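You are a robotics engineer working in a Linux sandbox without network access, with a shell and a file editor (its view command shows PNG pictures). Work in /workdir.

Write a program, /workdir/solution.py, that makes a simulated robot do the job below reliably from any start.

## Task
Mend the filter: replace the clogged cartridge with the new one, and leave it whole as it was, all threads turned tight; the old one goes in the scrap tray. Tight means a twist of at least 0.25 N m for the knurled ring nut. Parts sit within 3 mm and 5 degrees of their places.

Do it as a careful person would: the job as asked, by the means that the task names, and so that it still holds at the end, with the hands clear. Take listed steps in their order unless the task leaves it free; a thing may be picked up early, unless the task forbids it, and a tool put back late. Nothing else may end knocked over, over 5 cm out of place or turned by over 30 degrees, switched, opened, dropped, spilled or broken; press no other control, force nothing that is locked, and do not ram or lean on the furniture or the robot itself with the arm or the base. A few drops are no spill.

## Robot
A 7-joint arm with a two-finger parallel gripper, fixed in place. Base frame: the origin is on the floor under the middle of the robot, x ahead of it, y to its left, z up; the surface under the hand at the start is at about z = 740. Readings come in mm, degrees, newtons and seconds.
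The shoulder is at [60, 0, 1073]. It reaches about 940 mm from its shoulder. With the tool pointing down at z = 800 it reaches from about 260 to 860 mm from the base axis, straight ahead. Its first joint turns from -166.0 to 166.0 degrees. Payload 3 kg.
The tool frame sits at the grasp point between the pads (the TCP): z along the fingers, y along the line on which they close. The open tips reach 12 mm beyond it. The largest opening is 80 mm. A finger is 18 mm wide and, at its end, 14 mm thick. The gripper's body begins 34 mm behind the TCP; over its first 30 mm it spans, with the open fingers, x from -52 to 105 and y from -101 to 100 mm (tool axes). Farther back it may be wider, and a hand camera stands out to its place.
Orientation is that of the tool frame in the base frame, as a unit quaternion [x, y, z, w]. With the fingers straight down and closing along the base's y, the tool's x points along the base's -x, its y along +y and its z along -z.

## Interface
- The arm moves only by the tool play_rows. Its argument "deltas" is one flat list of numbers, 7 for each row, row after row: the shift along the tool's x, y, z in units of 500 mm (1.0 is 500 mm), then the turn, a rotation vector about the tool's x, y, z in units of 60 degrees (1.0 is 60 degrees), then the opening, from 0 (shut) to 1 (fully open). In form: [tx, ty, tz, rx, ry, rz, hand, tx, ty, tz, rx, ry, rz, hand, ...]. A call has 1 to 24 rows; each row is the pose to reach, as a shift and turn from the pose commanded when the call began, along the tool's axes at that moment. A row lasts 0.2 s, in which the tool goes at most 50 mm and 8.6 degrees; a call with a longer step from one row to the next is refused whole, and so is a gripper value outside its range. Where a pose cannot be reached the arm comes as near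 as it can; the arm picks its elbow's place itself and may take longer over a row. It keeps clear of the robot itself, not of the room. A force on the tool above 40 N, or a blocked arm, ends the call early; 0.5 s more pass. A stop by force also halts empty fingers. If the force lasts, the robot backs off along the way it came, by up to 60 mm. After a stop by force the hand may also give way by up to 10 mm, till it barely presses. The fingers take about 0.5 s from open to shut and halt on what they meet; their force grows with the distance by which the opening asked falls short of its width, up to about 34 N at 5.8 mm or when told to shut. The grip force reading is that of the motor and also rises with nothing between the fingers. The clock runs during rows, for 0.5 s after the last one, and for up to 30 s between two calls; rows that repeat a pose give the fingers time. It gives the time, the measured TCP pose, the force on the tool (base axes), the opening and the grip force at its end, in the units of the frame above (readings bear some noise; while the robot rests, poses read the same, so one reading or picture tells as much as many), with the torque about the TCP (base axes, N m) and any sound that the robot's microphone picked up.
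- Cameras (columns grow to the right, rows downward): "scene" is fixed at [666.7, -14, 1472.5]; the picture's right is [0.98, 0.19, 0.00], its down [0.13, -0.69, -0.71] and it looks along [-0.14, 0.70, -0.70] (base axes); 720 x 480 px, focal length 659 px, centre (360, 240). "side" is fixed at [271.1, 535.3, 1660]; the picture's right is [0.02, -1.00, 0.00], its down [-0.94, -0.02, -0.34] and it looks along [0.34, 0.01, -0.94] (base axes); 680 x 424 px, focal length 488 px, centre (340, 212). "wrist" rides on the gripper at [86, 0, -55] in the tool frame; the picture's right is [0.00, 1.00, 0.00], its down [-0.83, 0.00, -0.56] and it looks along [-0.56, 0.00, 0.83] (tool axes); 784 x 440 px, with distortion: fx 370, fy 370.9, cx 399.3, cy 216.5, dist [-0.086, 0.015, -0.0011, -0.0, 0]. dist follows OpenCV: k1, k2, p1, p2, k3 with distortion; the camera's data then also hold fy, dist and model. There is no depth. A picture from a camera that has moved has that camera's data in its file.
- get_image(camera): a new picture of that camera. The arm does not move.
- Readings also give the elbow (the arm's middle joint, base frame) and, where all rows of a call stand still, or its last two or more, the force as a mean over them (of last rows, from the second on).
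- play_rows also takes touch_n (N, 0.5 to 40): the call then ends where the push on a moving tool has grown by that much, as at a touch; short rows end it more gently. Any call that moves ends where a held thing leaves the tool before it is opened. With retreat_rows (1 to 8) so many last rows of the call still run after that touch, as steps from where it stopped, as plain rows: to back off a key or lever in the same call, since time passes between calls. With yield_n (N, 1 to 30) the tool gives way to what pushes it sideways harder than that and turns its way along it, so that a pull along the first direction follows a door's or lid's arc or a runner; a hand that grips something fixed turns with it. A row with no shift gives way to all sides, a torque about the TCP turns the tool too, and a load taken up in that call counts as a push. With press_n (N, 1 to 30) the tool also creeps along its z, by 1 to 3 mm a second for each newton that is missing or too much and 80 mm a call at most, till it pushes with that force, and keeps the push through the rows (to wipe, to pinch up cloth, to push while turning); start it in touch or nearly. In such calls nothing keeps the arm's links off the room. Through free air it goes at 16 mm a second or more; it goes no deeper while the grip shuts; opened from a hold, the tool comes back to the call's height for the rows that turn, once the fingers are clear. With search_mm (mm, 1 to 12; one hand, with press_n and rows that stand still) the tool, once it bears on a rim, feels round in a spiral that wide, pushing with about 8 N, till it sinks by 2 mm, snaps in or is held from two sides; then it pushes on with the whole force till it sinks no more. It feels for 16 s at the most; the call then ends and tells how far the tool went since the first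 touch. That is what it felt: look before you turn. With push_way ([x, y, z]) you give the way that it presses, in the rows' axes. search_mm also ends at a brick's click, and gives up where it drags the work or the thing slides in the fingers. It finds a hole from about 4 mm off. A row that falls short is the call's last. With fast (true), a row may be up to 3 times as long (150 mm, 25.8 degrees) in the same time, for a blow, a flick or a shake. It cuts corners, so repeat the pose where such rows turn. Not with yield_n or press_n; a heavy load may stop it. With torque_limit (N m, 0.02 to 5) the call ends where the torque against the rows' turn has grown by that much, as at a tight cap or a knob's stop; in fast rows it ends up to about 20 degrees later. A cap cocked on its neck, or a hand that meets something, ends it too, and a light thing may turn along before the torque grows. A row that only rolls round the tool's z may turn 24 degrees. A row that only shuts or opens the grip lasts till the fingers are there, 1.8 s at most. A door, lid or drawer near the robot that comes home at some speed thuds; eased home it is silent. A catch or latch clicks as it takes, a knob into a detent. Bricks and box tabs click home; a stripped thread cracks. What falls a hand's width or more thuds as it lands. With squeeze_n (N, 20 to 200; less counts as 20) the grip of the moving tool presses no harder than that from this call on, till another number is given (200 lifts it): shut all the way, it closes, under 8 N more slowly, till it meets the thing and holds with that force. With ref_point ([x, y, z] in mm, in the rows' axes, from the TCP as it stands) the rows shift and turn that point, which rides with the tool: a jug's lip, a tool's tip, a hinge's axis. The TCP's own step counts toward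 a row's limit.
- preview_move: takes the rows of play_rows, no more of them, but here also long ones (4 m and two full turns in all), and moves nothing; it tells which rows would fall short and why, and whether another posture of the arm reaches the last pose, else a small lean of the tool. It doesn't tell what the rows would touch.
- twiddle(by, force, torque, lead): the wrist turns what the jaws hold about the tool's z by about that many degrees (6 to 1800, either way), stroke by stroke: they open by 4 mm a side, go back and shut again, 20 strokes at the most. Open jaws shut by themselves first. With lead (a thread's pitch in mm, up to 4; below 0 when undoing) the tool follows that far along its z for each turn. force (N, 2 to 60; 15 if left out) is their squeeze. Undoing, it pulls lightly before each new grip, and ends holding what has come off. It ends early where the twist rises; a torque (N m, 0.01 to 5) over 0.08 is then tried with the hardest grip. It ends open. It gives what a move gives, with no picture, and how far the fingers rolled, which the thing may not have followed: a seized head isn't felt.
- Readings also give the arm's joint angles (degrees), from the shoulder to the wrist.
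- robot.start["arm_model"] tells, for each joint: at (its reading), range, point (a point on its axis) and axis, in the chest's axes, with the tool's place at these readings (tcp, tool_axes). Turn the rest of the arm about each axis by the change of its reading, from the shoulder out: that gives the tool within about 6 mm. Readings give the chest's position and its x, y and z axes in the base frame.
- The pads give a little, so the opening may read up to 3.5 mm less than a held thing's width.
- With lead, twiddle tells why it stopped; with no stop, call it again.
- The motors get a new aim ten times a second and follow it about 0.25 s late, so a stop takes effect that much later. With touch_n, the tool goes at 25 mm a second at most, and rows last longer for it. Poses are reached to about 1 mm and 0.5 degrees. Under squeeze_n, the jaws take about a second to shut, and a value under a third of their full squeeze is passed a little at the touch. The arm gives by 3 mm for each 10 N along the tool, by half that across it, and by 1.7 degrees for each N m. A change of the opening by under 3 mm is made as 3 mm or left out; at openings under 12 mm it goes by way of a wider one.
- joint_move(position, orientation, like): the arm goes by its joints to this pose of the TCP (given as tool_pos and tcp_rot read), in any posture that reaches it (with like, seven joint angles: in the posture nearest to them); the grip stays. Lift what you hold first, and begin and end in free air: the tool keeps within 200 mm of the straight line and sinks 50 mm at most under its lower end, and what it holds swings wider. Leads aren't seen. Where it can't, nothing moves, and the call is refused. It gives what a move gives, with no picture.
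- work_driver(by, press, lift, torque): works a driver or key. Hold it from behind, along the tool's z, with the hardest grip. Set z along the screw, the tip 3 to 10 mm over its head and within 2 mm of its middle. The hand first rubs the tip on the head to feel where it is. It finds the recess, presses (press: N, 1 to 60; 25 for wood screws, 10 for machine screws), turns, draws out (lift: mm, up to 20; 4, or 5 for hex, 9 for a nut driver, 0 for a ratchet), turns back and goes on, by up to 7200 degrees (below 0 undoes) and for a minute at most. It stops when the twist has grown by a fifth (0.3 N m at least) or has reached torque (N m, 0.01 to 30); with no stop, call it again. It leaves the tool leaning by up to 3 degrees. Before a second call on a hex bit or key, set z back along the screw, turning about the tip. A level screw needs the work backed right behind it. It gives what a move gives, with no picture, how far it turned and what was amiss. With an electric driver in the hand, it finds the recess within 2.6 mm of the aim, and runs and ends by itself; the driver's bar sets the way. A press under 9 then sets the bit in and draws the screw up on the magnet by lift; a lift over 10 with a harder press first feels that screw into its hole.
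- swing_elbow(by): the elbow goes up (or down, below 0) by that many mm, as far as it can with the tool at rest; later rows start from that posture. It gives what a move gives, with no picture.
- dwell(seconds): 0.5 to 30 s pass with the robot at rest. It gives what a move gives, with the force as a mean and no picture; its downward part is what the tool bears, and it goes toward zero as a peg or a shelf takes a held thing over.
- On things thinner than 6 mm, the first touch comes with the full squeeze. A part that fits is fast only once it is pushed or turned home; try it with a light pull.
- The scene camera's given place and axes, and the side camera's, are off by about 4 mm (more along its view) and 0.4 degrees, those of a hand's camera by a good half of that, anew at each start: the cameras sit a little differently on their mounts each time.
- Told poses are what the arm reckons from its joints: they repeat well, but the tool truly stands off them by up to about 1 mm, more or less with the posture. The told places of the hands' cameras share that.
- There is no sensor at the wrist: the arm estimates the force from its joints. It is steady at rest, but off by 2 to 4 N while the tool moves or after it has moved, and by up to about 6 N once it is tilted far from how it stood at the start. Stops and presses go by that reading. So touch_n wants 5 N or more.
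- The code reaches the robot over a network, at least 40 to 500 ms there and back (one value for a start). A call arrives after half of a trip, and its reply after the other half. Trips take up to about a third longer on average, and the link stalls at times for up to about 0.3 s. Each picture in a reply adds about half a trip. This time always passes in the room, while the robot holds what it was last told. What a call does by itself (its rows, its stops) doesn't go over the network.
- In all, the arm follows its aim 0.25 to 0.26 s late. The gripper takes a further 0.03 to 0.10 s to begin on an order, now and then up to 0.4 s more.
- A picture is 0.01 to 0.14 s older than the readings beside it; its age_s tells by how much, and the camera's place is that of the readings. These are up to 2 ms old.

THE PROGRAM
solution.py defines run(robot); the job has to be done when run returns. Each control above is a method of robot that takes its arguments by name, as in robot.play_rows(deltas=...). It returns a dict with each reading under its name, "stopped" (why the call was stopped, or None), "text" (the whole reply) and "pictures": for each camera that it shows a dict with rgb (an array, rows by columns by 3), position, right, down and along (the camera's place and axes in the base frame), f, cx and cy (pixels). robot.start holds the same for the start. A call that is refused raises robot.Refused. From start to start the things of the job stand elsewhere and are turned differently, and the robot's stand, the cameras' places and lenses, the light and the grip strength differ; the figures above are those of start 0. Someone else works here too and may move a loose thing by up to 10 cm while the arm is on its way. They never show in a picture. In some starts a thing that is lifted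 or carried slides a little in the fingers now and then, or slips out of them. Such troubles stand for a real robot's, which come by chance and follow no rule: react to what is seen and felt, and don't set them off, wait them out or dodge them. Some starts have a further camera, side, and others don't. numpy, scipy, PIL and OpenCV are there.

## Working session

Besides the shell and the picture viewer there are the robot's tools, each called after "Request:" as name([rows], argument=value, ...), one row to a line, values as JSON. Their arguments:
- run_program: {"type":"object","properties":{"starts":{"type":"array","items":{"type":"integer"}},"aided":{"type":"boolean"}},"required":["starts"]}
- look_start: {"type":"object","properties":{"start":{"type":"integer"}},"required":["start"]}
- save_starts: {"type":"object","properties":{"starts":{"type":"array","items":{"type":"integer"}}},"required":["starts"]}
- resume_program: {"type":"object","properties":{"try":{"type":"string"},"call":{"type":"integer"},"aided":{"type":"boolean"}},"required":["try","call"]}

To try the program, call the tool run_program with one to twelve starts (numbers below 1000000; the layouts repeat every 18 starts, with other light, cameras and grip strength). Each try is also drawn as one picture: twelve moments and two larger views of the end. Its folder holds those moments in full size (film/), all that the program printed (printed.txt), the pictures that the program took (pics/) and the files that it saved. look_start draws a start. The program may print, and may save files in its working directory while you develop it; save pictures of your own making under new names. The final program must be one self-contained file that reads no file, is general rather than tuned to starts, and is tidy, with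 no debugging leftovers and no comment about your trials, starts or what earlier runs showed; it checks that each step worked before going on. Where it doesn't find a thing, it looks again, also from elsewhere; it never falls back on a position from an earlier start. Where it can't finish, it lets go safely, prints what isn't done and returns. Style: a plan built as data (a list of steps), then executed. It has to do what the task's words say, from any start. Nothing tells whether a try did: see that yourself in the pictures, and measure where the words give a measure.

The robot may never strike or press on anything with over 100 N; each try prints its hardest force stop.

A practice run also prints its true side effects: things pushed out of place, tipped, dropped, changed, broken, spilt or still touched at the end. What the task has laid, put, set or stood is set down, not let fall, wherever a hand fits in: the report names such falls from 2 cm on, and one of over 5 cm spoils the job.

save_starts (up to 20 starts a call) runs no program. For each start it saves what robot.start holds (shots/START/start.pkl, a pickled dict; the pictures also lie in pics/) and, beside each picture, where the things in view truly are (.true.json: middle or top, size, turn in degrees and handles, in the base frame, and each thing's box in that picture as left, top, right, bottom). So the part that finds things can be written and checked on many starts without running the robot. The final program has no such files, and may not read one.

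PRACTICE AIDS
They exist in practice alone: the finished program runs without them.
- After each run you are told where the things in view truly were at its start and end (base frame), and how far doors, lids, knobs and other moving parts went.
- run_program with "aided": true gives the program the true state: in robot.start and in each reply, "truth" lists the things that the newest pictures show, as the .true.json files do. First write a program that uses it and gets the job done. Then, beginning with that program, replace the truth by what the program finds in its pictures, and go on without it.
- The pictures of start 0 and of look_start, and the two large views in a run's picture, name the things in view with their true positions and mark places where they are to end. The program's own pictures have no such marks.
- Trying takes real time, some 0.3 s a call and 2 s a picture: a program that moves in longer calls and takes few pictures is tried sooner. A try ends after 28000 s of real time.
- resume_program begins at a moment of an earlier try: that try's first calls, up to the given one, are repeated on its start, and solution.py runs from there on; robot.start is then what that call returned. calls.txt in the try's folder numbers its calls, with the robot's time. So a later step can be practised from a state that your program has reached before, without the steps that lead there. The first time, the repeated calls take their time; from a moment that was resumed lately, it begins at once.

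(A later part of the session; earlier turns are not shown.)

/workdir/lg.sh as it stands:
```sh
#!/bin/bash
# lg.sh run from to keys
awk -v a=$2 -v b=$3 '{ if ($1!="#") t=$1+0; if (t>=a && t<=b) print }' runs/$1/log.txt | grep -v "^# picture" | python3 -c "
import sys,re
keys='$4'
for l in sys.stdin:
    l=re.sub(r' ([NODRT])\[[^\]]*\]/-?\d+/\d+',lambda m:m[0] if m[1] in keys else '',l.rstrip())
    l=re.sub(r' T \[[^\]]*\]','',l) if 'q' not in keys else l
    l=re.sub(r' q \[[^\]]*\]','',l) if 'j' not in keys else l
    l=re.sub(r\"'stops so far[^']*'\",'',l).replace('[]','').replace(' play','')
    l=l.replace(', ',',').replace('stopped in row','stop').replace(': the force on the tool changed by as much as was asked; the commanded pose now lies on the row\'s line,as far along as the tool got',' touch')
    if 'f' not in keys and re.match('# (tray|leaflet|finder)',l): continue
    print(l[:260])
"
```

Request:
run_program(starts=[9,15,1,39,41,43,44,47,49,53], aided=true)

```text
start 9: the program ran to its end; ended at 984 s after 406 calls; force stops 0; side effects: none; picture: runs/017_start9/film.png
truly, at the start (base frame, mm): new cartridge middle [607.0, 378.0, 767.0], turned -37.0 degrees; filter dome middle [594.0, 523.0, 827.0], turned -45.0 degrees; knurled ring nut middle [594.0, 523.0, 793.0], turned -45.0 degrees; clogged cartridge middle [594.0, 523.0, 817.0], turned -45.0 degrees; oilf scrap top [344.0, 663.0, 744.0], turned -14.0 degrees
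truly, at the end (base frame, mm): new cartridge middle [594.0, 524.0, 817.0], turned -38.0 degrees; filter dome middle [593.0, 524.0, 827.0], turned -46.0 degrees; knurled ring nut middle [594.0, 523.0, 793.0], turned -15.0 degrees; clogged cartridge middle [341.0, 670.0, 771.0], turned -37.0 degrees; oilf scrap top [344.0, 663.0, 744.0], turned -14.0 degrees; scrap tray middle [344.0, 663.0, 754.0], turned -14.0 degrees; leaflet middle [671.0, 749.0, 873.0], turned -49.0 degrees
TWIST [0.41, 0.23, 0.22] [0.24 0.14 0.54 0.55] 11
TWIST [0.09, 0.19, 0.25] [0.67 0.92] 8

start 15: the program ran to its end; ended at 1164 s after 627 calls; force stops 0; side effects: none; picture: runs/017_start15/film.png
truly, at the start (base frame, mm): new cartridge middle [688.0, 402.0, 767.0], turned -92.0 degrees; filter dome middle [594.0, 523.0, 827.0], turned -45.0 degrees; knurled ring nut middle [594.0, 523.0, 793.0], turned -45.0 degrees; clogged cartridge middle [594.0, 523.0, 817.0], turned -45.0 degrees; oilf scrap top [491.0, 680.0, 744.0], turned -54.0 degrees
truly, at the end (base frame, mm): new cartridge middle [594.0, 523.0, 817.0], turned -92.0 degrees; filter dome middle [594.0, 523.0, 827.0], turned -37.0 degrees; knurled ring nut middle [594.0, 523.0, 793.0], turned -13.0 degrees; clogged cartridge middle [432.0, 538.0, 767.0], turned -24.0 degrees; oilf scrap top [491.0, 680.0, 744.0], turned -54.0 degrees; scrap tray middle [491.0, 680.0, 754.0], turned -54.0 degrees
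Trouble while trying to put the clogged cartridge in the scrap tray: the clogged cartridge is not in the tray
Trouble while trying to put the clogged cartridge in the scrap tray: the clogged cartridge is not in the tray
Trouble while trying to put the clogged cartridge in the scrap tray: the clogged cartridge is not in the tray
Trouble while trying to put the clogged cartridge in the scrap tray: the clogged cartridge is not in the tray
Trouble while trying to put the clogged cartridge in the scrap tray: the clogged cartridge is not in the tray
Not done: put the clogged cartridge in the scrap tray (the clogged cartridge is not in the tray).
TWIST [-0.08, -0.02, 0.09] [-0.24  0.71  0.64] 35
TWIST [0.05, -0.04, 0.06] [0.86 0.98] 33
Trouble while trying to make sure that the clogged cartridge is in the scrap tray: the clogged cartridge is not in the tray
Trouble while trying to make sure that the clogged cartridge is in the scrap tray: the clogged cartridge is not in the tray
Trouble while trying to make sure that the clogged cartridge is in the scrap tray: the clogged cartridge is not in the tray
Trouble while trying to make sure that the clogged cartridge is in the scrap tray: the clogged cartridge is not in the tray
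Trouble while trying to make sure that the clogged cartridge is in the scrap tray: the clogged cartridge is not in the tray
Not done: make sure that the clogged cartridge is in the scrap tray (the clogged cartridge is not in the tray).

start 1: the program ran to its end; ended at 848 s after 409 calls; force stops 0; side effects: none; picture: runs/017_start1/film.png
truly, at the start (base frame, mm): new cartridge middle [539.0, -56.0, 767.0], turned 127.0 degrees; filter dome middle [640.0, -50.0, 827.0], turned -90.0 degrees; knurled ring nut middle [640.0, -50.0, 793.0], turned -90.0 degrees; clogged cartridge middle [640.0, -50.0, 817.0], turned -90.0 degrees; oilf scrap top [671.0, 145.0, 744.0], turned -66.0 degrees; scrap tray middle [671.0, 145.0, 754.0], turned -66.0 degrees
truly, at the end (base frame, mm): new cartridge middle [640.0, -50.0, 817.0], turned 128.0 degrees; filter dome middle [640.0, -50.0, 827.0], turned -95.0 degrees; knurled ring nut middle [640.0, -50.0, 793.0], turned -52.0 degrees; clogged cartridge middle [677.0, 147.0, 771.0], turned -87.0 degrees; oilf scrap top [671.0, 145.0, 744.0], turned -66.0 degrees; scrap tray middle [671.0, 145.0, 754.0], turned -66.0 degrees
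TWIST [-0.14, -0.11, -0.26] [0.24 0.79 0.81] 36
TWIST [-0.14, -0.17, -0.17] [0.75 0.5 ] 34

start 39: the program ran to its end; ended at 907 s after 524 calls; force stops 0; side effects: oilf old was dropped, not set down; picture: runs/017_start39/film.png
truly, at the start (base frame, mm): new cartridge middle [682.0, 276.0, 767.0], turned 169.0 degrees; filter dome middle [594.0, 382.0, 827.0], turned -45.0 degrees; knurled ring nut middle [594.0, 382.0, 793.0], turned -45.0 degrees; clogged cartridge middle [594.0, 382.0, 817.0], turned -45.0 degrees; oilf scrap top [426.0, 487.0, 744.0], turned -40.0 degrees
truly, at the end (base frame, mm): new cartridge middle [594.0, 382.0, 817.0], turned 170.0 degrees; filter dome middle [595.0, 382.0, 827.0], turned -44.0 degrees; knurled ring nut middle [594.0, 382.0, 793.0], turned -8.0 degrees; clogged cartridge middle [540.0, 317.0, 755.0], turned 48.0 degrees; oilf scrap top [426.0, 487.0, 744.0], turned -40.0 degrees; scrap tray middle [426.0, 487.0, 754.0], turned -40.0 degrees
Trouble while trying to put the clogged cartridge in the scrap tray: stopped in row 6: the held thing left the tool; the commanded pose is now the measured one
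Trouble while trying to put the clogged cartridge in the scrap tray: the hand cannot get at the clogged cartridge
Trouble while trying to put the clogged cartridge in the scrap tray: the hand cannot get at the clogged cartridge
Trouble while trying to put the clogged cartridge in the scrap tray: the hand cannot get at the clogged cartridge
Trouble while trying to put the clogged cartridge in the scrap tray: the hand cannot get at the clogged cartridge
Not done: put the clogged cartridge in the scrap tray (the hand cannot get at the clogged cartridge).
TWIST [0.12, -0.05, -0.07] [0.56 0.57] 27
TWIST [-0.14, -0.2, -0.14] [0.43 0.53 0.6 ] 24
Trouble while trying to make sure that the clogged cartridge is in the scrap tray: the hand cannot get at the clogged cartridge
Trouble while trying to make sure that the clogged cartridge is in the scrap tray: the hand cannot get at the clogged cartridge
Trouble while trying to make sure that the clogged cartridge is in the scrap tray: the hand cannot get at the clogged cartridge
Trouble while trying to make sure that the clogged cartridge is in the scrap tray: the hand cannot get at the clogged cartridge
Trouble while trying to make sure that the clogged cartridge is in the scrap tray: the hand cannot get at the clogged cartridge
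Not done: make sure that the clogged cartridge is in the scrap tray (the hand cannot get at the clogged cartridge).

start 41: the program ran to its end; ended at 911 s after 408 calls; force stops 0; side effects: none; picture: runs/017_start41/film.png
truly, at the start (base frame, mm): new cartridge middle [522.0, 338.0, 767.0], turned -121.0 degrees; filter dome middle [594.0, 453.0, 827.0], turned -45.0 degrees; knurled ring nut middle [594.0, 453.0, 793.0], turned -45.0 degrees; clogged cartridge middle [594.0, 453.0, 817.0], turned -45.0 degrees; oilf scrap top [442.0, 611.0, 744.0], turned -11.0 degrees; scrap tray middle [442.0, 611.0, 754.0], turned -11.0 degrees
truly, at the end (base frame, mm): new cartridge middle [594.0, 453.0, 817.0], turned -119.0 degrees; filter dome middle [594.0, 452.0, 827.0], turned -45.0 degrees; knurled ring nut middle [594.0, 453.0, 793.0], turned -50.0 degrees; clogged cartridge middle [443.0, 612.0, 771.0], turned -27.0 degrees; oilf scrap top [442.0, 611.0, 744.0], turned -11.0 degrees; scrap tray middle [442.0, 611.0, 754.0], turned -11.0 degrees
Trouble while trying to fit the new cartridge: the fingers did not get hold of the new cartridge
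TWIST [0.2, 0.05, -0.04] [0.65 0.65] 29
TWIST [0.02, 0.13, 0.13] [0.16 0.18 0.43 0.57 0.51] 22

start 43: the program ran to its end; ended at 764 s after 382 calls; force stops 0; side effects: none; picture: runs/017_start43/film.png
truly, at the start (base frame, mm): new cartridge middle [543.0, -407.0, 767.0], turned -72.0 degrees; filter dome middle [640.0, -150.0, 827.0], turned -90.0 degrees; knurled ring nut middle [640.0, -150.0, 793.0], turned -90.0 degrees; clogged cartridge middle [640.0, -150.0, 817.0], turned -90.0 degrees; oilf scrap top [638.0, 96.0, 744.0], turned -71.0 degrees; scrap tray middle [638.0, 96.0, 754.0], turned -71.0 degrees
truly, at the end (base frame, mm): new cartridge middle [640.0, -149.0, 817.0], turned -74.0 degrees; filter dome middle [640.0, -150.0, 827.0], turned -93.0 degrees; knurled ring nut middle [640.0, -150.0, 793.0], turned -46.0 degrees; clogged cartridge middle [633.0, 96.0, 771.0], turned -82.0 degrees; oilf scrap top [638.0, 96.0, 744.0], turned -71.0 degrees; scrap tray middle [638.0, 96.0, 754.0], turned -71.0 degrees; leaflet middle [855.0, -245.0, 873.0], turned -108.0 degrees
TWIST [-0.03, -0.05, 0.05] [-0.24  0.86  0.87] 38
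TWIST [0.12, 0.1, 0.05] [0.73 0.64] 35

start 44: the program ran to its end; ended at 806 s after 412 calls; force stops 0; side effects: none; picture: runs/017_start44/film.png
truly, at the start (base frame, mm): new cartridge middle [694.0, -441.0, 767.0], turned 73.0 degrees; filter dome middle [640.0, -200.0, 827.0], turned -90.0 degrees; knurled ring nut middle [640.0, -200.0, 793.0], turned -90.0 degrees; clogged cartridge middle [640.0, -200.0, 817.0], turned -90.0 degrees; oilf scrap top [567.0, 39.0, 744.0], turned -55.0 degrees; scrap tray middle [567.0, 39.0, 754.0], turned -55.0 degrees
truly, at the end (base frame, mm): new cartridge middle [641.0, -200.0, 817.0], turned 73.0 degrees; filter dome middle [640.0, -200.0, 827.0], turned -96.0 degrees; knurled ring nut middle [640.0, -200.0, 793.0], turned -43.0 degrees; clogged cartridge middle [571.0, 41.0, 771.0], turned -52.0 degrees; oilf scrap top [567.0, 39.0, 744.0], turned -55.0 degrees; scrap tray middle [567.0, 39.0, 754.0], turned -55.0 degrees
TWIST [0.18, 0.23, 0.2] [-0.01  0.16 -0.    0.01  0.08  0.11  0.17  0.16  0.14  0.12 -0.01  0.03] 136
TWIST [0.36, 0.32, 0.35] [0.78 0.89] 49
TWIST [0.3, 0.34, 0.09] [ 0.45 -0.38  0.23  0.78  0.81] 42

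start 47: the program ran to its end; ended at 937 s after 406 calls; force stops 0; side effects: none; picture: runs/017_start47/film.png
truly, at the start (base frame, mm): new cartridge middle [602.0, 274.0, 767.0], turned 145.0 degrees; filter dome middle [665.0, 382.0, 827.0], turned -45.0 degrees; knurled ring nut middle [665.0, 382.0, 793.0], turned -45.0 degrees; clogged cartridge middle [665.0, 382.0, 817.0], turned -45.0 degrees; oilf scrap top [515.0, 508.0, 744.0], turned -4.0 degrees
truly, at the end (base frame, mm): new cartridge middle [665.0, 382.0, 817.0], turned 145.0 degrees; filter dome middle [665.0, 382.0, 827.0], turned -38.0 degrees; knurled ring nut middle [665.0, 382.0, 793.0], turned -15.0 degrees; clogged cartridge middle [518.0, 509.0, 771.0], turned -15.0 degrees; oilf scrap top [515.0, 508.0, 744.0], turned -4.0 degrees; scrap tray middle [515.0, 508.0, 754.0], turned -4.0 degrees
TWIST [-0.12, -0.02, -0.08] [0.67 0.71] 1
TWIST [0.13, 0.18, 0.07] [0.58 0.53] -2

start 49: the program ran to its end; ended at 844 s after 396 calls; force stops 0; side effects: none; picture: runs/017_start49/film.png
truly, at the start (base frame, mm): new cartridge middle [603.0, 164.0, 767.0], turned -18.0 degrees; filter dome middle [594.0, 382.0, 827.0], turned -45.0 degrees; knurled ring nut middle [594.0, 382.0, 793.0], turned -45.0 degrees; clogged cartridge middle [594.0, 382.0, 817.0], turned -45.0 degrees; oilf scrap top [476.0, 562.0, 744.0], turned -9.0 degrees
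truly, at the end (base frame, mm): new cartridge middle [594.0, 382.0, 817.0], turned -17.0 degrees; filter dome middle [595.0, 381.0, 827.0], turned -42.0 degrees; knurled ring nut middle [594.0, 382.0, 793.0], turned -17.0 degrees; clogged cartridge middle [478.0, 575.0, 771.0], turned -26.0 degrees; oilf scrap top [476.0, 562.0, 744.0], turned -9.0 degrees; scrap tray middle [476.0, 562.0, 754.0], turned -9.0 degrees
TWIST [0.05, 0.09, 0.18] [0.3  0.55 0.65] 28
TWIST [0.05, 0.15, 0.18] [0.64 0.65] 26

start 53: the program ran to its end; ended at 815 s after 392 calls; force stops 0; side effects: none; picture: runs/017_start53/film.png
truly, at the start (base frame, mm): new cartridge middle [742.0, 271.0, 767.0], turned -105.0 degrees; filter dome middle [629.0, 346.0, 827.0], turned -45.0 degrees; knurled ring nut middle [629.0, 346.0, 793.0], turned -45.0 degrees; clogged cartridge middle [629.0, 346.0, 817.0], turned -45.0 degrees; oilf scrap top [410.0, 462.0, 744.0], turned -55.0 degrees; scrap tray middle [410.0, 462.0, 754.0], turned -55.0 degrees
truly, at the end (base frame, mm): new cartridge middle [630.0, 347.0, 817.0], turned -104.0 degrees; filter dome middle [629.0, 346.0, 827.0], turned -47.0 degrees; knurled ring nut middle [629.0, 346.0, 793.0], turned 68.0 degrees; clogged cartridge middle [410.0, 471.0, 771.0], turned -39.0 degrees; oilf scrap top [410.0, 462.0, 744.0], turned -55.0 degrees; scrap tray middle [410.0, 462.0, 754.0], turned -55.0 degrees
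TWIST [-0.24, -0.47, -0.1] [0.56 0.66] 115
TWIST [-0.28, -0.36, -0.36] [0.65 0.9 ] 113
```

```bash
cd /workdir && n=$(grep -n "step put the clogged" runs/017_start15/log.txt | head -1 | cut -d: -f1); sed -n "$n,$((n+50))p" runs/017_start15/log.txt > runs/tmp/log.txt; ./lg.sh tmp 0 2000 Ofj | cut -c1-200; echo;  n=$(grep -n "step put the clogged" runs/017_start39/log.txt | head -1 | cut -d: -f1); sed -n "$n,$((n+50))p" runs/017_start39/log.txt > runs/tmp/log.txt; ./lg.sh tmp 0 2000 ODNf | cut -c1-240
```

```text
# step put the clogged cartridge in the scrap tray
# tray 1.74 [492.  684.  740.2]
# take old [593.9 523.3 830.2 224.4   0. ]
403.4 [593.9,523.3,900.2,224.4,0.0] d [-0.4,0.2,0.5] F [-2.4,0.3,-0.3] w 79.7 g 0.1 q [52,47,-12,73,10,60,-4]  O[594,523,817]/-45/0
404.8 [593.7,523.4,900.4,224.4,0.0] d [-0.2,-0.0,-0.1] F [-1.4,0.3,-1.1] w 53.8 g 0.0 q [52,47,-12,73,10,60,-4]  O[594,523,817]/-45/0
406.0 [593.9,523.3,875.2,224.4,0.0] d [-0.1,-0.2,-0.2] F [-2.0,-0.1,-2.0] w 53.8 g 0.0 q [53,49,-13,73,11,58,-5]  O[594,523,817]/-45/0
408.6 [593.9,523.3,830.2,224.4,0.0] d [0.3,-0.6,-0.3] F [-1.8,0.2,-2.8] w 53.8 g 0.0 q [53,53,-12,73,12,54,-5] {'touch_n': 8.0} O[594,523,817]/-45/0
410.7 [593.9,523.3,830.2,224.4,0.0] d [0.2,-0.6,-0.2] F [-1.8,0.3,-3.0] w 30.1 g 43.6 q [53,53,-12,73,12,54,-5]  O[594,523,818]/-45/0
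412.0 [593.9,523.3,845.2,224.4,0.0] d [0.3,-0.3,0.1] F [-1.4,0.9,-1.2] w 30.1 g 44.1 q [53,52,-12,73,11,55,-5] {'touch_n': 15.0} O[594,523,833]/-45/0
413.5 [593.9,523.3,885.2,224.4,0.0] d [0.3,-0.4,-0.5] F [-1.0,1.0,-4.7] w 30.1 g 44.4 q [53,48,-12,73,10,58,-5]  O[594,523,872]/-45/0
# trouble the clogged cartridge is not in the tray
# aside [431.1 537.2 780.  250.4   0. ]
420.0 [431.1,537.2,812.0,250.4,0.0] d [0.5,-0.4,0.1] F [-1.4,0.2,-3.6] w 30.1 g 43.8 q [61,38,-6,102,6,38,-19]  O[432,537,799]/-19/0
423.4 [431.1,537.2,768.0,250.4,0.0] d [0.3,-0.2,12.0] F [0.0,-0.1,-3.6] w 30.1 g 44.7 q [61,42,-5,101,6,35,-19] {'touch_n': 7.0} O[431,537,768]/-19/0 ["stop 13 touch"]
# put old dz 0.0
424.5 [431.4,537.0,780.0,250.5,-0.0] d [0.0,-0.1,0.0] F [0.0,-0.2,-3.6] w 54.1 g 0.0 q [61,42,-5,101,6,35,-19]  O[431,537,767]/-19/0
426.0 [431.4,537.0,865.2,250.5,-0.0] d [-0.7,-0.9,-0.5] F [-3.1,0.1,-4.2] w 54.1 g 0.0 q [61,32,-6,103,4,43,-18]  O[431,537,767]/-19/0
429.2 [501.9,431.4,1050.2,224.3,0.0] d [-0.0,-0.8,0.4] F [-2.9,1.4,-2.3] w 54.1 g 0.2 q [58,13,-15,105,4,62,-2]  O[431,537,767]/-19/0
# step put the clogged cartridge in the scrap tray
430.6 [501.9,431.0,1050.4,224.3,0.0] d [0.1,-0.3,0.3] F [-3.5,0.7,-2.1] w 80.0 g 0.1 q [58,13,-15,105,4,62,-2]  O[431,537,767]/-19/0
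433.8 [431.5,537.3,865.2,200.3,0.0] d [-0.1,0.6,-0.4] F [-3.2,0.1,-2.2] w 80.0 g 0.0 q [68,34,-14,103,11,44,28]  O[431,537,767]/-19/0
438.1 [431.5,537.3,865.2,280.3,0.0] d [-0.1,0.1,-0.1] F [-1.7,-0.1,-1.6] w 80.0 g 0.0 q [55,32,0,103,0,43,-45]  O[431,537,767]/-19/0
# finder old 2 | 0.04 [599.9 518.3 817.7] 0 | 1.57 [431.8 537.8 767.7] 0 | 1.00 [430.3 549.8 755.2] 106
# tray 1.81 [492.  682.  740.2]
# leaflet 0.96 [833.  530.1 740.2]
# finder new 4 | 0.08 [599.9 528.6 817.7] 0 | 1.18 [685.7 403.3 767.7] 0 | 0.68 [689.2 398.3 755.2] 123
# finder dome 4 | -0.20 [600.4 518.8 827.2] 0 | 1.04 [502.9 431.9 777.2] 0 | 0.47 [490.3 445.6 765.7] 127
# tray 1.33 [490.  684.  740.2]
# take old [431.8 537.8 780.2 250.3   0. ]
446.7 [431.8,537.8,850.2,250.3,0.0] d [0.4,0.2,0.7] F [-3.2,0.6,-2.4] w 80.0 g 0.0 q [61,34,-6,103,5,42,-18]  O[431,537,767]/-19/0
448.0 [432.0,537.9,850.6,250.3,0.0] d [0.3,0.0,0.2] F [-3.3,0.6,-2.4] w 54.1 g 0.0 q [61,34,-6,103,5,42,-18]  O[431,537,767]/-19/0
449.1 [431.8,537.8,825.2,250.3,0.0] d [-0.3,-0.2,-0.7] F [-2.6,1.8,-1.1] w 54.1 g 0.1 q [60,37,-5,103,5,39,-18]  O[431,537,767]/-19/0
451.6 [431.8,537.8,780.2,250.3,0.0] d [-0.1,-0.4,-0.3] F [-2.5,2.3,-2.8] w 54.1 g 0.0 q [60,42,-5,101,5,35,-18] {'touch_n': 8.0} O[431,537,767]/-19/0
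453.8 [431.8,537.8,780.2,250.3,0.0] d [-0.1,-0.5,-0.3] F [-2.6,2.2,-2.9] w 30.1 g 44.6 q [60,42,-5,101,5,35,-18]  O[432,537,768]/-19/0
455.1 [431.8,537.8,795.2,250.3,0.0] d [-0.3,-0.6,-0.5] F [-1.3,0.8,-3.6] w 30.1 g 44.2 q [60,40,-5,102,5,37,-18] {'touch_n': 15.0} O[431,537,782]/-19/0
456.2 [431.8,537.8,815.2,250.3,0.0] d [-0.3,-0.5,-1.0] F [-3.0,2.5,-2.5] w 30.1 g 44.4 q [61,38,-6,102,6,39,-18]  O[431,537,802]/-19/0
# trouble the clogged cartridge is not in the tray
# aside [4.311e+02 5.370e+02 7.799e+02 2.504e+02 1.000e-01]
460.2 [431.1,537.0,811.9,250.4,0.1] d [-0.2,-0.3,-0.2] F [-2.1,1.1,-3.2] w 30.1 g 44.3 q [61,38,-6,103,6,38,-18]  O[431,536,800]/-19/0
463.7 [431.1,537.0,767.9,250.4,0.1] d [-0.2,0.2,11.9] F [-1.8,2.4,-3.4] w 30.1 g 43.7 q [60,42,-5,101,6,35,-18] {'touch_n': 7.0} O[431,537,768]/-19/0 ["stop 14 touch"]
# put old dz -0.1

# step put the clogged cartridge in the scrap tray
# tray 1.1 [428.  488.  740.5]
# take old [594.  381.8 830.5 215.6   0. ]
373.6 [594.0,381.8,900.5,215.6,0.0] d [-0.1,-0.7,-0.1] F [0.6,0.0,-2.0] w 80.0 g 0.1  N[682,276,767]/169/0 O[594,382,817]/-45/0 D[504,289,777]/-47/0
374.8 [594.0,381.4,900.4,215.6,0.0] d [-0.1,-0.3,0.0] F [0.5,0.1,-1.5] w 54.1 g 0.2  N[682,276,767]/169/0 O[594,382,817]/-45/0 D[504,289,777]/-47/0
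375.7 [594.0,381.8,875.5,215.6,0.0] d [-0.2,0.6,0.3] F [0.0,-0.2,-0.5] w 54.1 g 0.1  N[682,276,767]/169/0 O[594,382,817]/-45/0 D[504,289,777]/-47/0
378.1 [594.0,381.8,830.5,215.6,0.0] d [-0.0,-0.1,0.2] F [0.2,0.7,-0.5] w 54.1 g 0.0 {'touch_n': 8.0} N[682,276,767]/169/0 O[594,382,817]/-45/0 D[504,289,777]/-47/0
379.9 [594.0,381.8,830.5,215.6,0.0] d [-0.0,-0.1,0.3] F [0.3,0.6,-0.3] w 29.4 g 24.7  N[682,276,767]/169/0 O[594,382,818]/-45/0 D[504,289,777]/-47/0
381.0 [594.0,381.8,845.5,215.6,0.0] d [0.4,-0.1,-0.1] F [0.1,0.4,-1.4] w 29.4 g 24.9 {'touch_n': 15.0} N[682,276,767]/169/0 O[594,382,832]/-45/0 D[504,289,777]/-47/0
382.4 [594.0,381.8,885.5,215.6,0.0] d [0.1,-0.5,-0.5] F [0.5,-1.9,-0.8] w 29.4 g 24.6  N[682,276,767]/169/0 O[594,381,872]/-45/0 D[504,289,777]/-47/0
384.1 [427.9,487.9,834.8,218.0,0.0] d [109.0,-69.5,27.6] F [0.0,1.9,0.8] w 0.0 g 18.0  N[682,276,767]/169/0 O[539,318,756]/49/91 D[504,289,777]/-47/0 ['stop 6: the held thing left the tool; the commanded pose is now the measured one']
# trouble stop 6: the held thing left the tool; the commanded pose is now the measured one
386.9 [536.9,418.4,865.5,216.1,0.0] d [-0.2,0.1,-0.2] F [0.2,1.2,-0.8] w 0.0 g 17.8  N[682,276,767]/169/0 O[540,317,755]/49/90 D[504,289,777]/-47/0
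389.8 [504.1,287.9,1050.5,213.0,0.0] d [-0.3,0.1,0.0] F [0.4,-0.2,-0.2] w 0.0 g 18.0  N[682,276,767]/169/0 O[540,317,755]/49/90 D[504,289,777]/-47/0
# step put the clogged cartridge in the scrap tray
391.1 [504.0,287.9,1050.5,213.0,0.0] d [-0.1,0.1,-0.1] F [0.9,-0.4,0.2] w 79.7 g 0.1  N[682,276,767]/169/0 O[540,317,755]/49/90 D[504,289,777]/-47/0
394.1 [537.0,418.4,865.5,186.3,0.0] d [-0.1,0.9,0.2] F [-0.3,0.1,-0.1] w 79.7 g 0.1  N[682,276,767]/169/0 O[540,317,755]/49/90 D[504,289,777]/-47/0
397.8 [537.0,418.4,865.5,266.3,0.0] d [0.3,-0.8,-0.2] F [1.9,-0.2,-0.8] w 79.7 g 0.0  N[682,276,767]/169/0 O[540,317,755]/49/90 D[504,289,777]/-47/0
# finder old 2 | 0.08 [586.2 382.7 818. ] 0 | 0.68 [532.6 328.2 768. ] 0 | 0.69 [539.6 316.2 755.5] -38
400.0 [539.6,316.2,865.5,258.4,0.0] d [0.2,-0.3,0.2] F [0.1,1.2,-0.8] w 79.7 g 0.2  N[682,276,767]/169/0 O[540,317,755]/49/90 D[504,289,777]/-47/0
403.7 [539.6,316.2,865.5,178.4,0.0] d [0.2,0.5,-0.3] F [-0.8,1.0,-1.0] w 79.7 g 0.1  N[682,276,767]/169/0 O[540,317,755]/49/90 D[504,289,777]/-47/0
# finder old 2 | -0.02 [595.2 388.9 818. ] 0 | 0.72 [535.7 312.2 768. ] 0 | 1.20 [542.8 315.8 755.5] -40
# tray 1.11 [425.  490.  740.5]
# leaflet 1.18 [641.5 563.3 740.5]
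# finder new 4 | 0.07 [594.  380.3 818. ] 0 | 1.98 [681.7 276.8 768. ] 0 | 1.14 [675.2 276.8 755.5] 0
# finder dome 4 | -0.28 [600.  376.5 827.5] 0 | 1.56 [504.7 288.2 777.5] 0 | 0.70 [500.3 288.3 766. ] -87
# tray 0.8 [428.  488.  740.5]
# trouble the hand cannot get at the clogged cartridge
411.1 [539.7,316.5,865.5,178.4,0.0] d [0.2,0.1,-0.3] F [-0.8,0.9,-1.2] w 79.7 g 0.0  N[682,276,767]/169/0 O[540,317,755]/49/90 D[504,289,777]/-47/0
411.9 elbow [539.7,316.5,865.5,178.4,0.0] d [0.2,0.1,-0.3] F [-0.6,0.8,-1.1] w 79.7 g 0.1  N[682,276,767]/169/0 O[540,317,755]/49/90 D[504,289,777]/-47/0 ['out of reach,approached as far as the arm can: row 1']
415.1 [504.1,287.9,1050.5,213.0,0.0] d [-0.2,-0.5,0.1] F [0.4,0.2,0.4] w 79.7 g 0.1  N[682,276,767]/169/0 O[540,317,755]/49/90 D[504,289,777]/-47/0
# step put the clogged cartridge in the scrap tray
416.0 [504.0,287.6,1050.6,213.0,0.0] d [-0.0,-0.0,-0.5] F [-0.2,0.3,0.4] w 79.7 g 0.1  N[682,276,767]/169/0 O[540,317,755]/49/90 D[504,289,777]/-47/0
419.1 [542.8,315.8,865.5,178.2,0.0] d [0.2,0.4,0.1] F [0.1,0.5,0.9] w 79.7 g 0.0  N[682,276,767]/169/0 O[540,317,755]/49/90 D[504,289,777]/-47/0
422.8 [542.8,315.8,865.5,258.2,0.0] d [0.4,-0.3,0.0] F [-0.3,1.4,0.6] w 79.7 g 0.3  N[682,276,767]/169/0 O[540,317,755]/49/90 D[504,289,777]/-47/0
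# finder old 2 | -0.05 [596.8 388.  818. ] 0 | 0.73 [535.6 311.7 768. ] 0 | 1.23 [542.1 316.2 755.5] 139
```

```bash
cd /workdir && n=$(grep -n "step fit the new" runs/017_start41/log.txt | head -1 | cut -d: -f1); sed -n "$n,$((n+50))p" runs/017_start41/log.txt > runs/tmp/log.txt; ./lg.sh tmp 0 2000 Nf | cut -c1-200
```

```text
# step fit the new cartridge
448.9 [443.0,610.4,864.4,282.9,0.0] d [-0.0,0.2,0.0] F [0.7,1.4,-1.5] w 80.0 g 0.0  N[522,338,767]/-121/0
452.4 [521.1,338.2,864.3,261.3,0.0] d [1.4,-0.4,1.1] F [-0.1,2.3,-0.1] w 80.0 g 0.1  N[522,338,767]/-121/0
457.1 [521.1,338.2,864.3,181.3,0.0] d [0.3,0.8,0.2] F [-0.4,1.4,0.5] w 80.0 g 0.1  N[522,338,767]/-121/0
# finder new 2 | 0.07 [596.5 455.  816.8] 0 | 1.41 [522.6 337.3 766.8] 0 | 0.60 [521.6 338.2 754.3] 89
# tray 1.3 [442.  611.  739.3]
# leaflet 1.01 [760.6 587.4 739.3]
# finder dome 4 | -0.35 [600.9 455.2 826.3] 0 | 1.46 [433.7 467.4 776.3] 0 | 0.64 [428.7 463.5 764.8] 180
466.6 [522.6,337.3,849.3,306.1,0.0] d [0.2,-0.2,0.5] F [0.4,0.9,0.2] w 80.0 g 0.0  N[557,263,767]/-120/0
468.1 [522.7,337.2,849.6,306.1,0.0] d [-0.0,0.0,0.2] F [0.6,0.9,0.1] w 54.0 g 0.0  N[557,263,767]/-120/0
469.4 [522.6,337.3,824.3,306.1,0.0] d [-0.4,-0.2,0.1] F [1.2,0.7,0.1] w 54.0 g 0.0  N[557,263,767]/-120/0
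472.0 [522.6,337.3,779.3,306.1,0.0] d [-0.5,-0.1,0.4] F [0.5,1.0,0.0] w 54.0 g 0.2 {'touch_n': 8.0} N[557,263,767]/-120/0
474.2 [522.6,337.3,779.3,306.1,0.0] d [-0.5,-0.3,0.0] F [0.0,1.1,-0.4] w 0.0 g 22.1  N[557,263,767]/-120/0
# trouble the fingers did not get hold of the new cartridge
478.2 [522.6,337.3,864.3,306.1,0.0] d [-0.2,0.4,-0.3] F [1.5,1.7,-0.9] w 0.0 g 21.8  N[557,263,767]/-120/0
483.4 [500.6,360.8,1049.3,219.3,0.0] d [0.5,0.8,0.5] F [-1.2,1.4,-0.8] w 0.0 g 21.8  N[557,263,767]/-120/0
# step fit the new cartridge
485.1 [500.9,361.2,1049.6,219.3,0.0] d [0.3,0.5,0.0] F [-1.5,1.2,-0.1] w 80.0 g 0.0  N[557,263,767]/-120/0
489.0 [522.6,337.3,864.3,181.1,0.0] d [-0.4,-0.2,-0.2] F [-0.3,1.7,0.6] w 80.0 g 0.1  N[557,263,767]/-120/0
493.6 [522.6,337.3,864.3,261.1,0.0] d [0.1,0.1,-0.3] F [0.2,1.8,-0.8] w 80.0 g 0.1  N[557,263,767]/-120/0
# finder new 2 | 0.06 [594.5 454.9 816.8] 0 | 1.04 [556.8 263.8 766.8] 0 | 0.58 [553.8 265.8 754.3] -29
496.6 [556.8,263.8,864.3,253.0,0.0] d [0.3,0.2,0.7] F [0.1,3.1,0.3] w 80.0 g 0.2  N[557,263,767]/-120/0
501.2 [556.8,263.8,864.3,173.0,0.0] d [-0.2,0.0,0.3] F [0.3,0.0,-0.9] w 80.0 g 0.0  N[557,263,767]/-120/0
# finder new 2 | 0.10 [595.5 456.9 816.8] 0 | 1.40 [557.8 261.7 766.8] 0 | 0.59 [557.4 264.3 754.3] 88
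# tray 1.15 [444.  610.  739.3]
# leaflet 1.06 [761.3 586.4 739.3]
# finder dome 4 | -0.23 [601.2 449.  826.3] 0 | 1.18 [434.2 467.  776.3] 0 | 0.56 [425.2 463.  764.8] -133
510.3 [557.8,261.7,849.3,297.7,0.0] d [-0.1,-0.3,0.3] F [-0.5,2.6,-0.2] w 80.0 g 0.0  N[557,263,767]/-120/0
511.7 [557.7,261.5,849.4,297.7,0.0] d [-0.0,-0.0,0.0] F [-0.4,2.7,0.0] w 54.0 g 0.0  N[557,263,767]/-120/0
513.0 [557.8,261.7,824.3,297.7,0.0] d [0.5,0.0,0.3] F [-0.3,1.5,1.2] w 54.0 g 0.2  N[557,263,767]/-120/0
515.6 [557.8,261.7,779.3,297.7,0.0] d [0.5,-0.4,-0.4] F [0.3,1.3,-1.1] w 54.0 g 0.0 {'touch_n': 8.0} N[557,263,767]/-120/0
517.9 [557.8,261.7,779.3,297.7,0.0] d [0.4,-0.4,-0.3] F [0.1,1.5,-1.0] w 29.6 g 27.6  N[558,263,768]/-120/0
519.3 [557.8,261.7,779.3,297.7,0.0] d [0.4,-0.4,-0.3] F [0.5,1.4,-1.0] w 53.6 g 0.0  N[558,263,767]/-120/0
522.8 [557.8,261.7,779.3,207.7,0.0] d [0.1,0.1,0.0] F [-0.2,1.7,-0.9] w 53.6 g 0.0  N[558,263,767]/-120/0
524.8 [557.8,261.7,779.3,207.7,0.0] d [0.2,-0.1,0.0] F [-0.2,1.6,-1.0] w 29.6 g 27.8  N[558,263,768]/-119/0
526.3 [557.8,261.7,794.3,207.7,0.0] d [-0.3,-0.2,-0.3] F [0.2,1.0,-0.4] w 29.6 g 27.8 {'touch_n': 15.0} N[558,263,782]/-119/0
527.6 [557.8,261.7,814.3,207.7,0.0] d [0.0,-0.6,-0.1] F [-1.0,2.0,0.2] w 29.6 g 28.3  N[558,262,802]/-119/0
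532.1 [593.7,451.5,864.3,207.7,0.4] d [-0.2,0.5,-1.5] F [1.5,1.9,0.1] w 29.6 g 28.1  N[594,453,851]/-119/0
533.3 [593.7,451.5,859.3,207.7,0.4] d [-0.1,0.5,0.1] F [0.9,2.5,-0.3] w 29.6 g 27.6 {'touch_n': 6.0} N[594,453,848]/-119/0
# off [-0.2   0.26 30.1 ]
538.8 [593.8,451.3,824.3,207.7,0.4] d [-0.2,-0.1,5.0] F [-1.2,0.9,0.6] w 29.6 g 28.0 {'touch_n': 6.0} N[594,452,818]/-119/0 ["stop 23 touch"]
```

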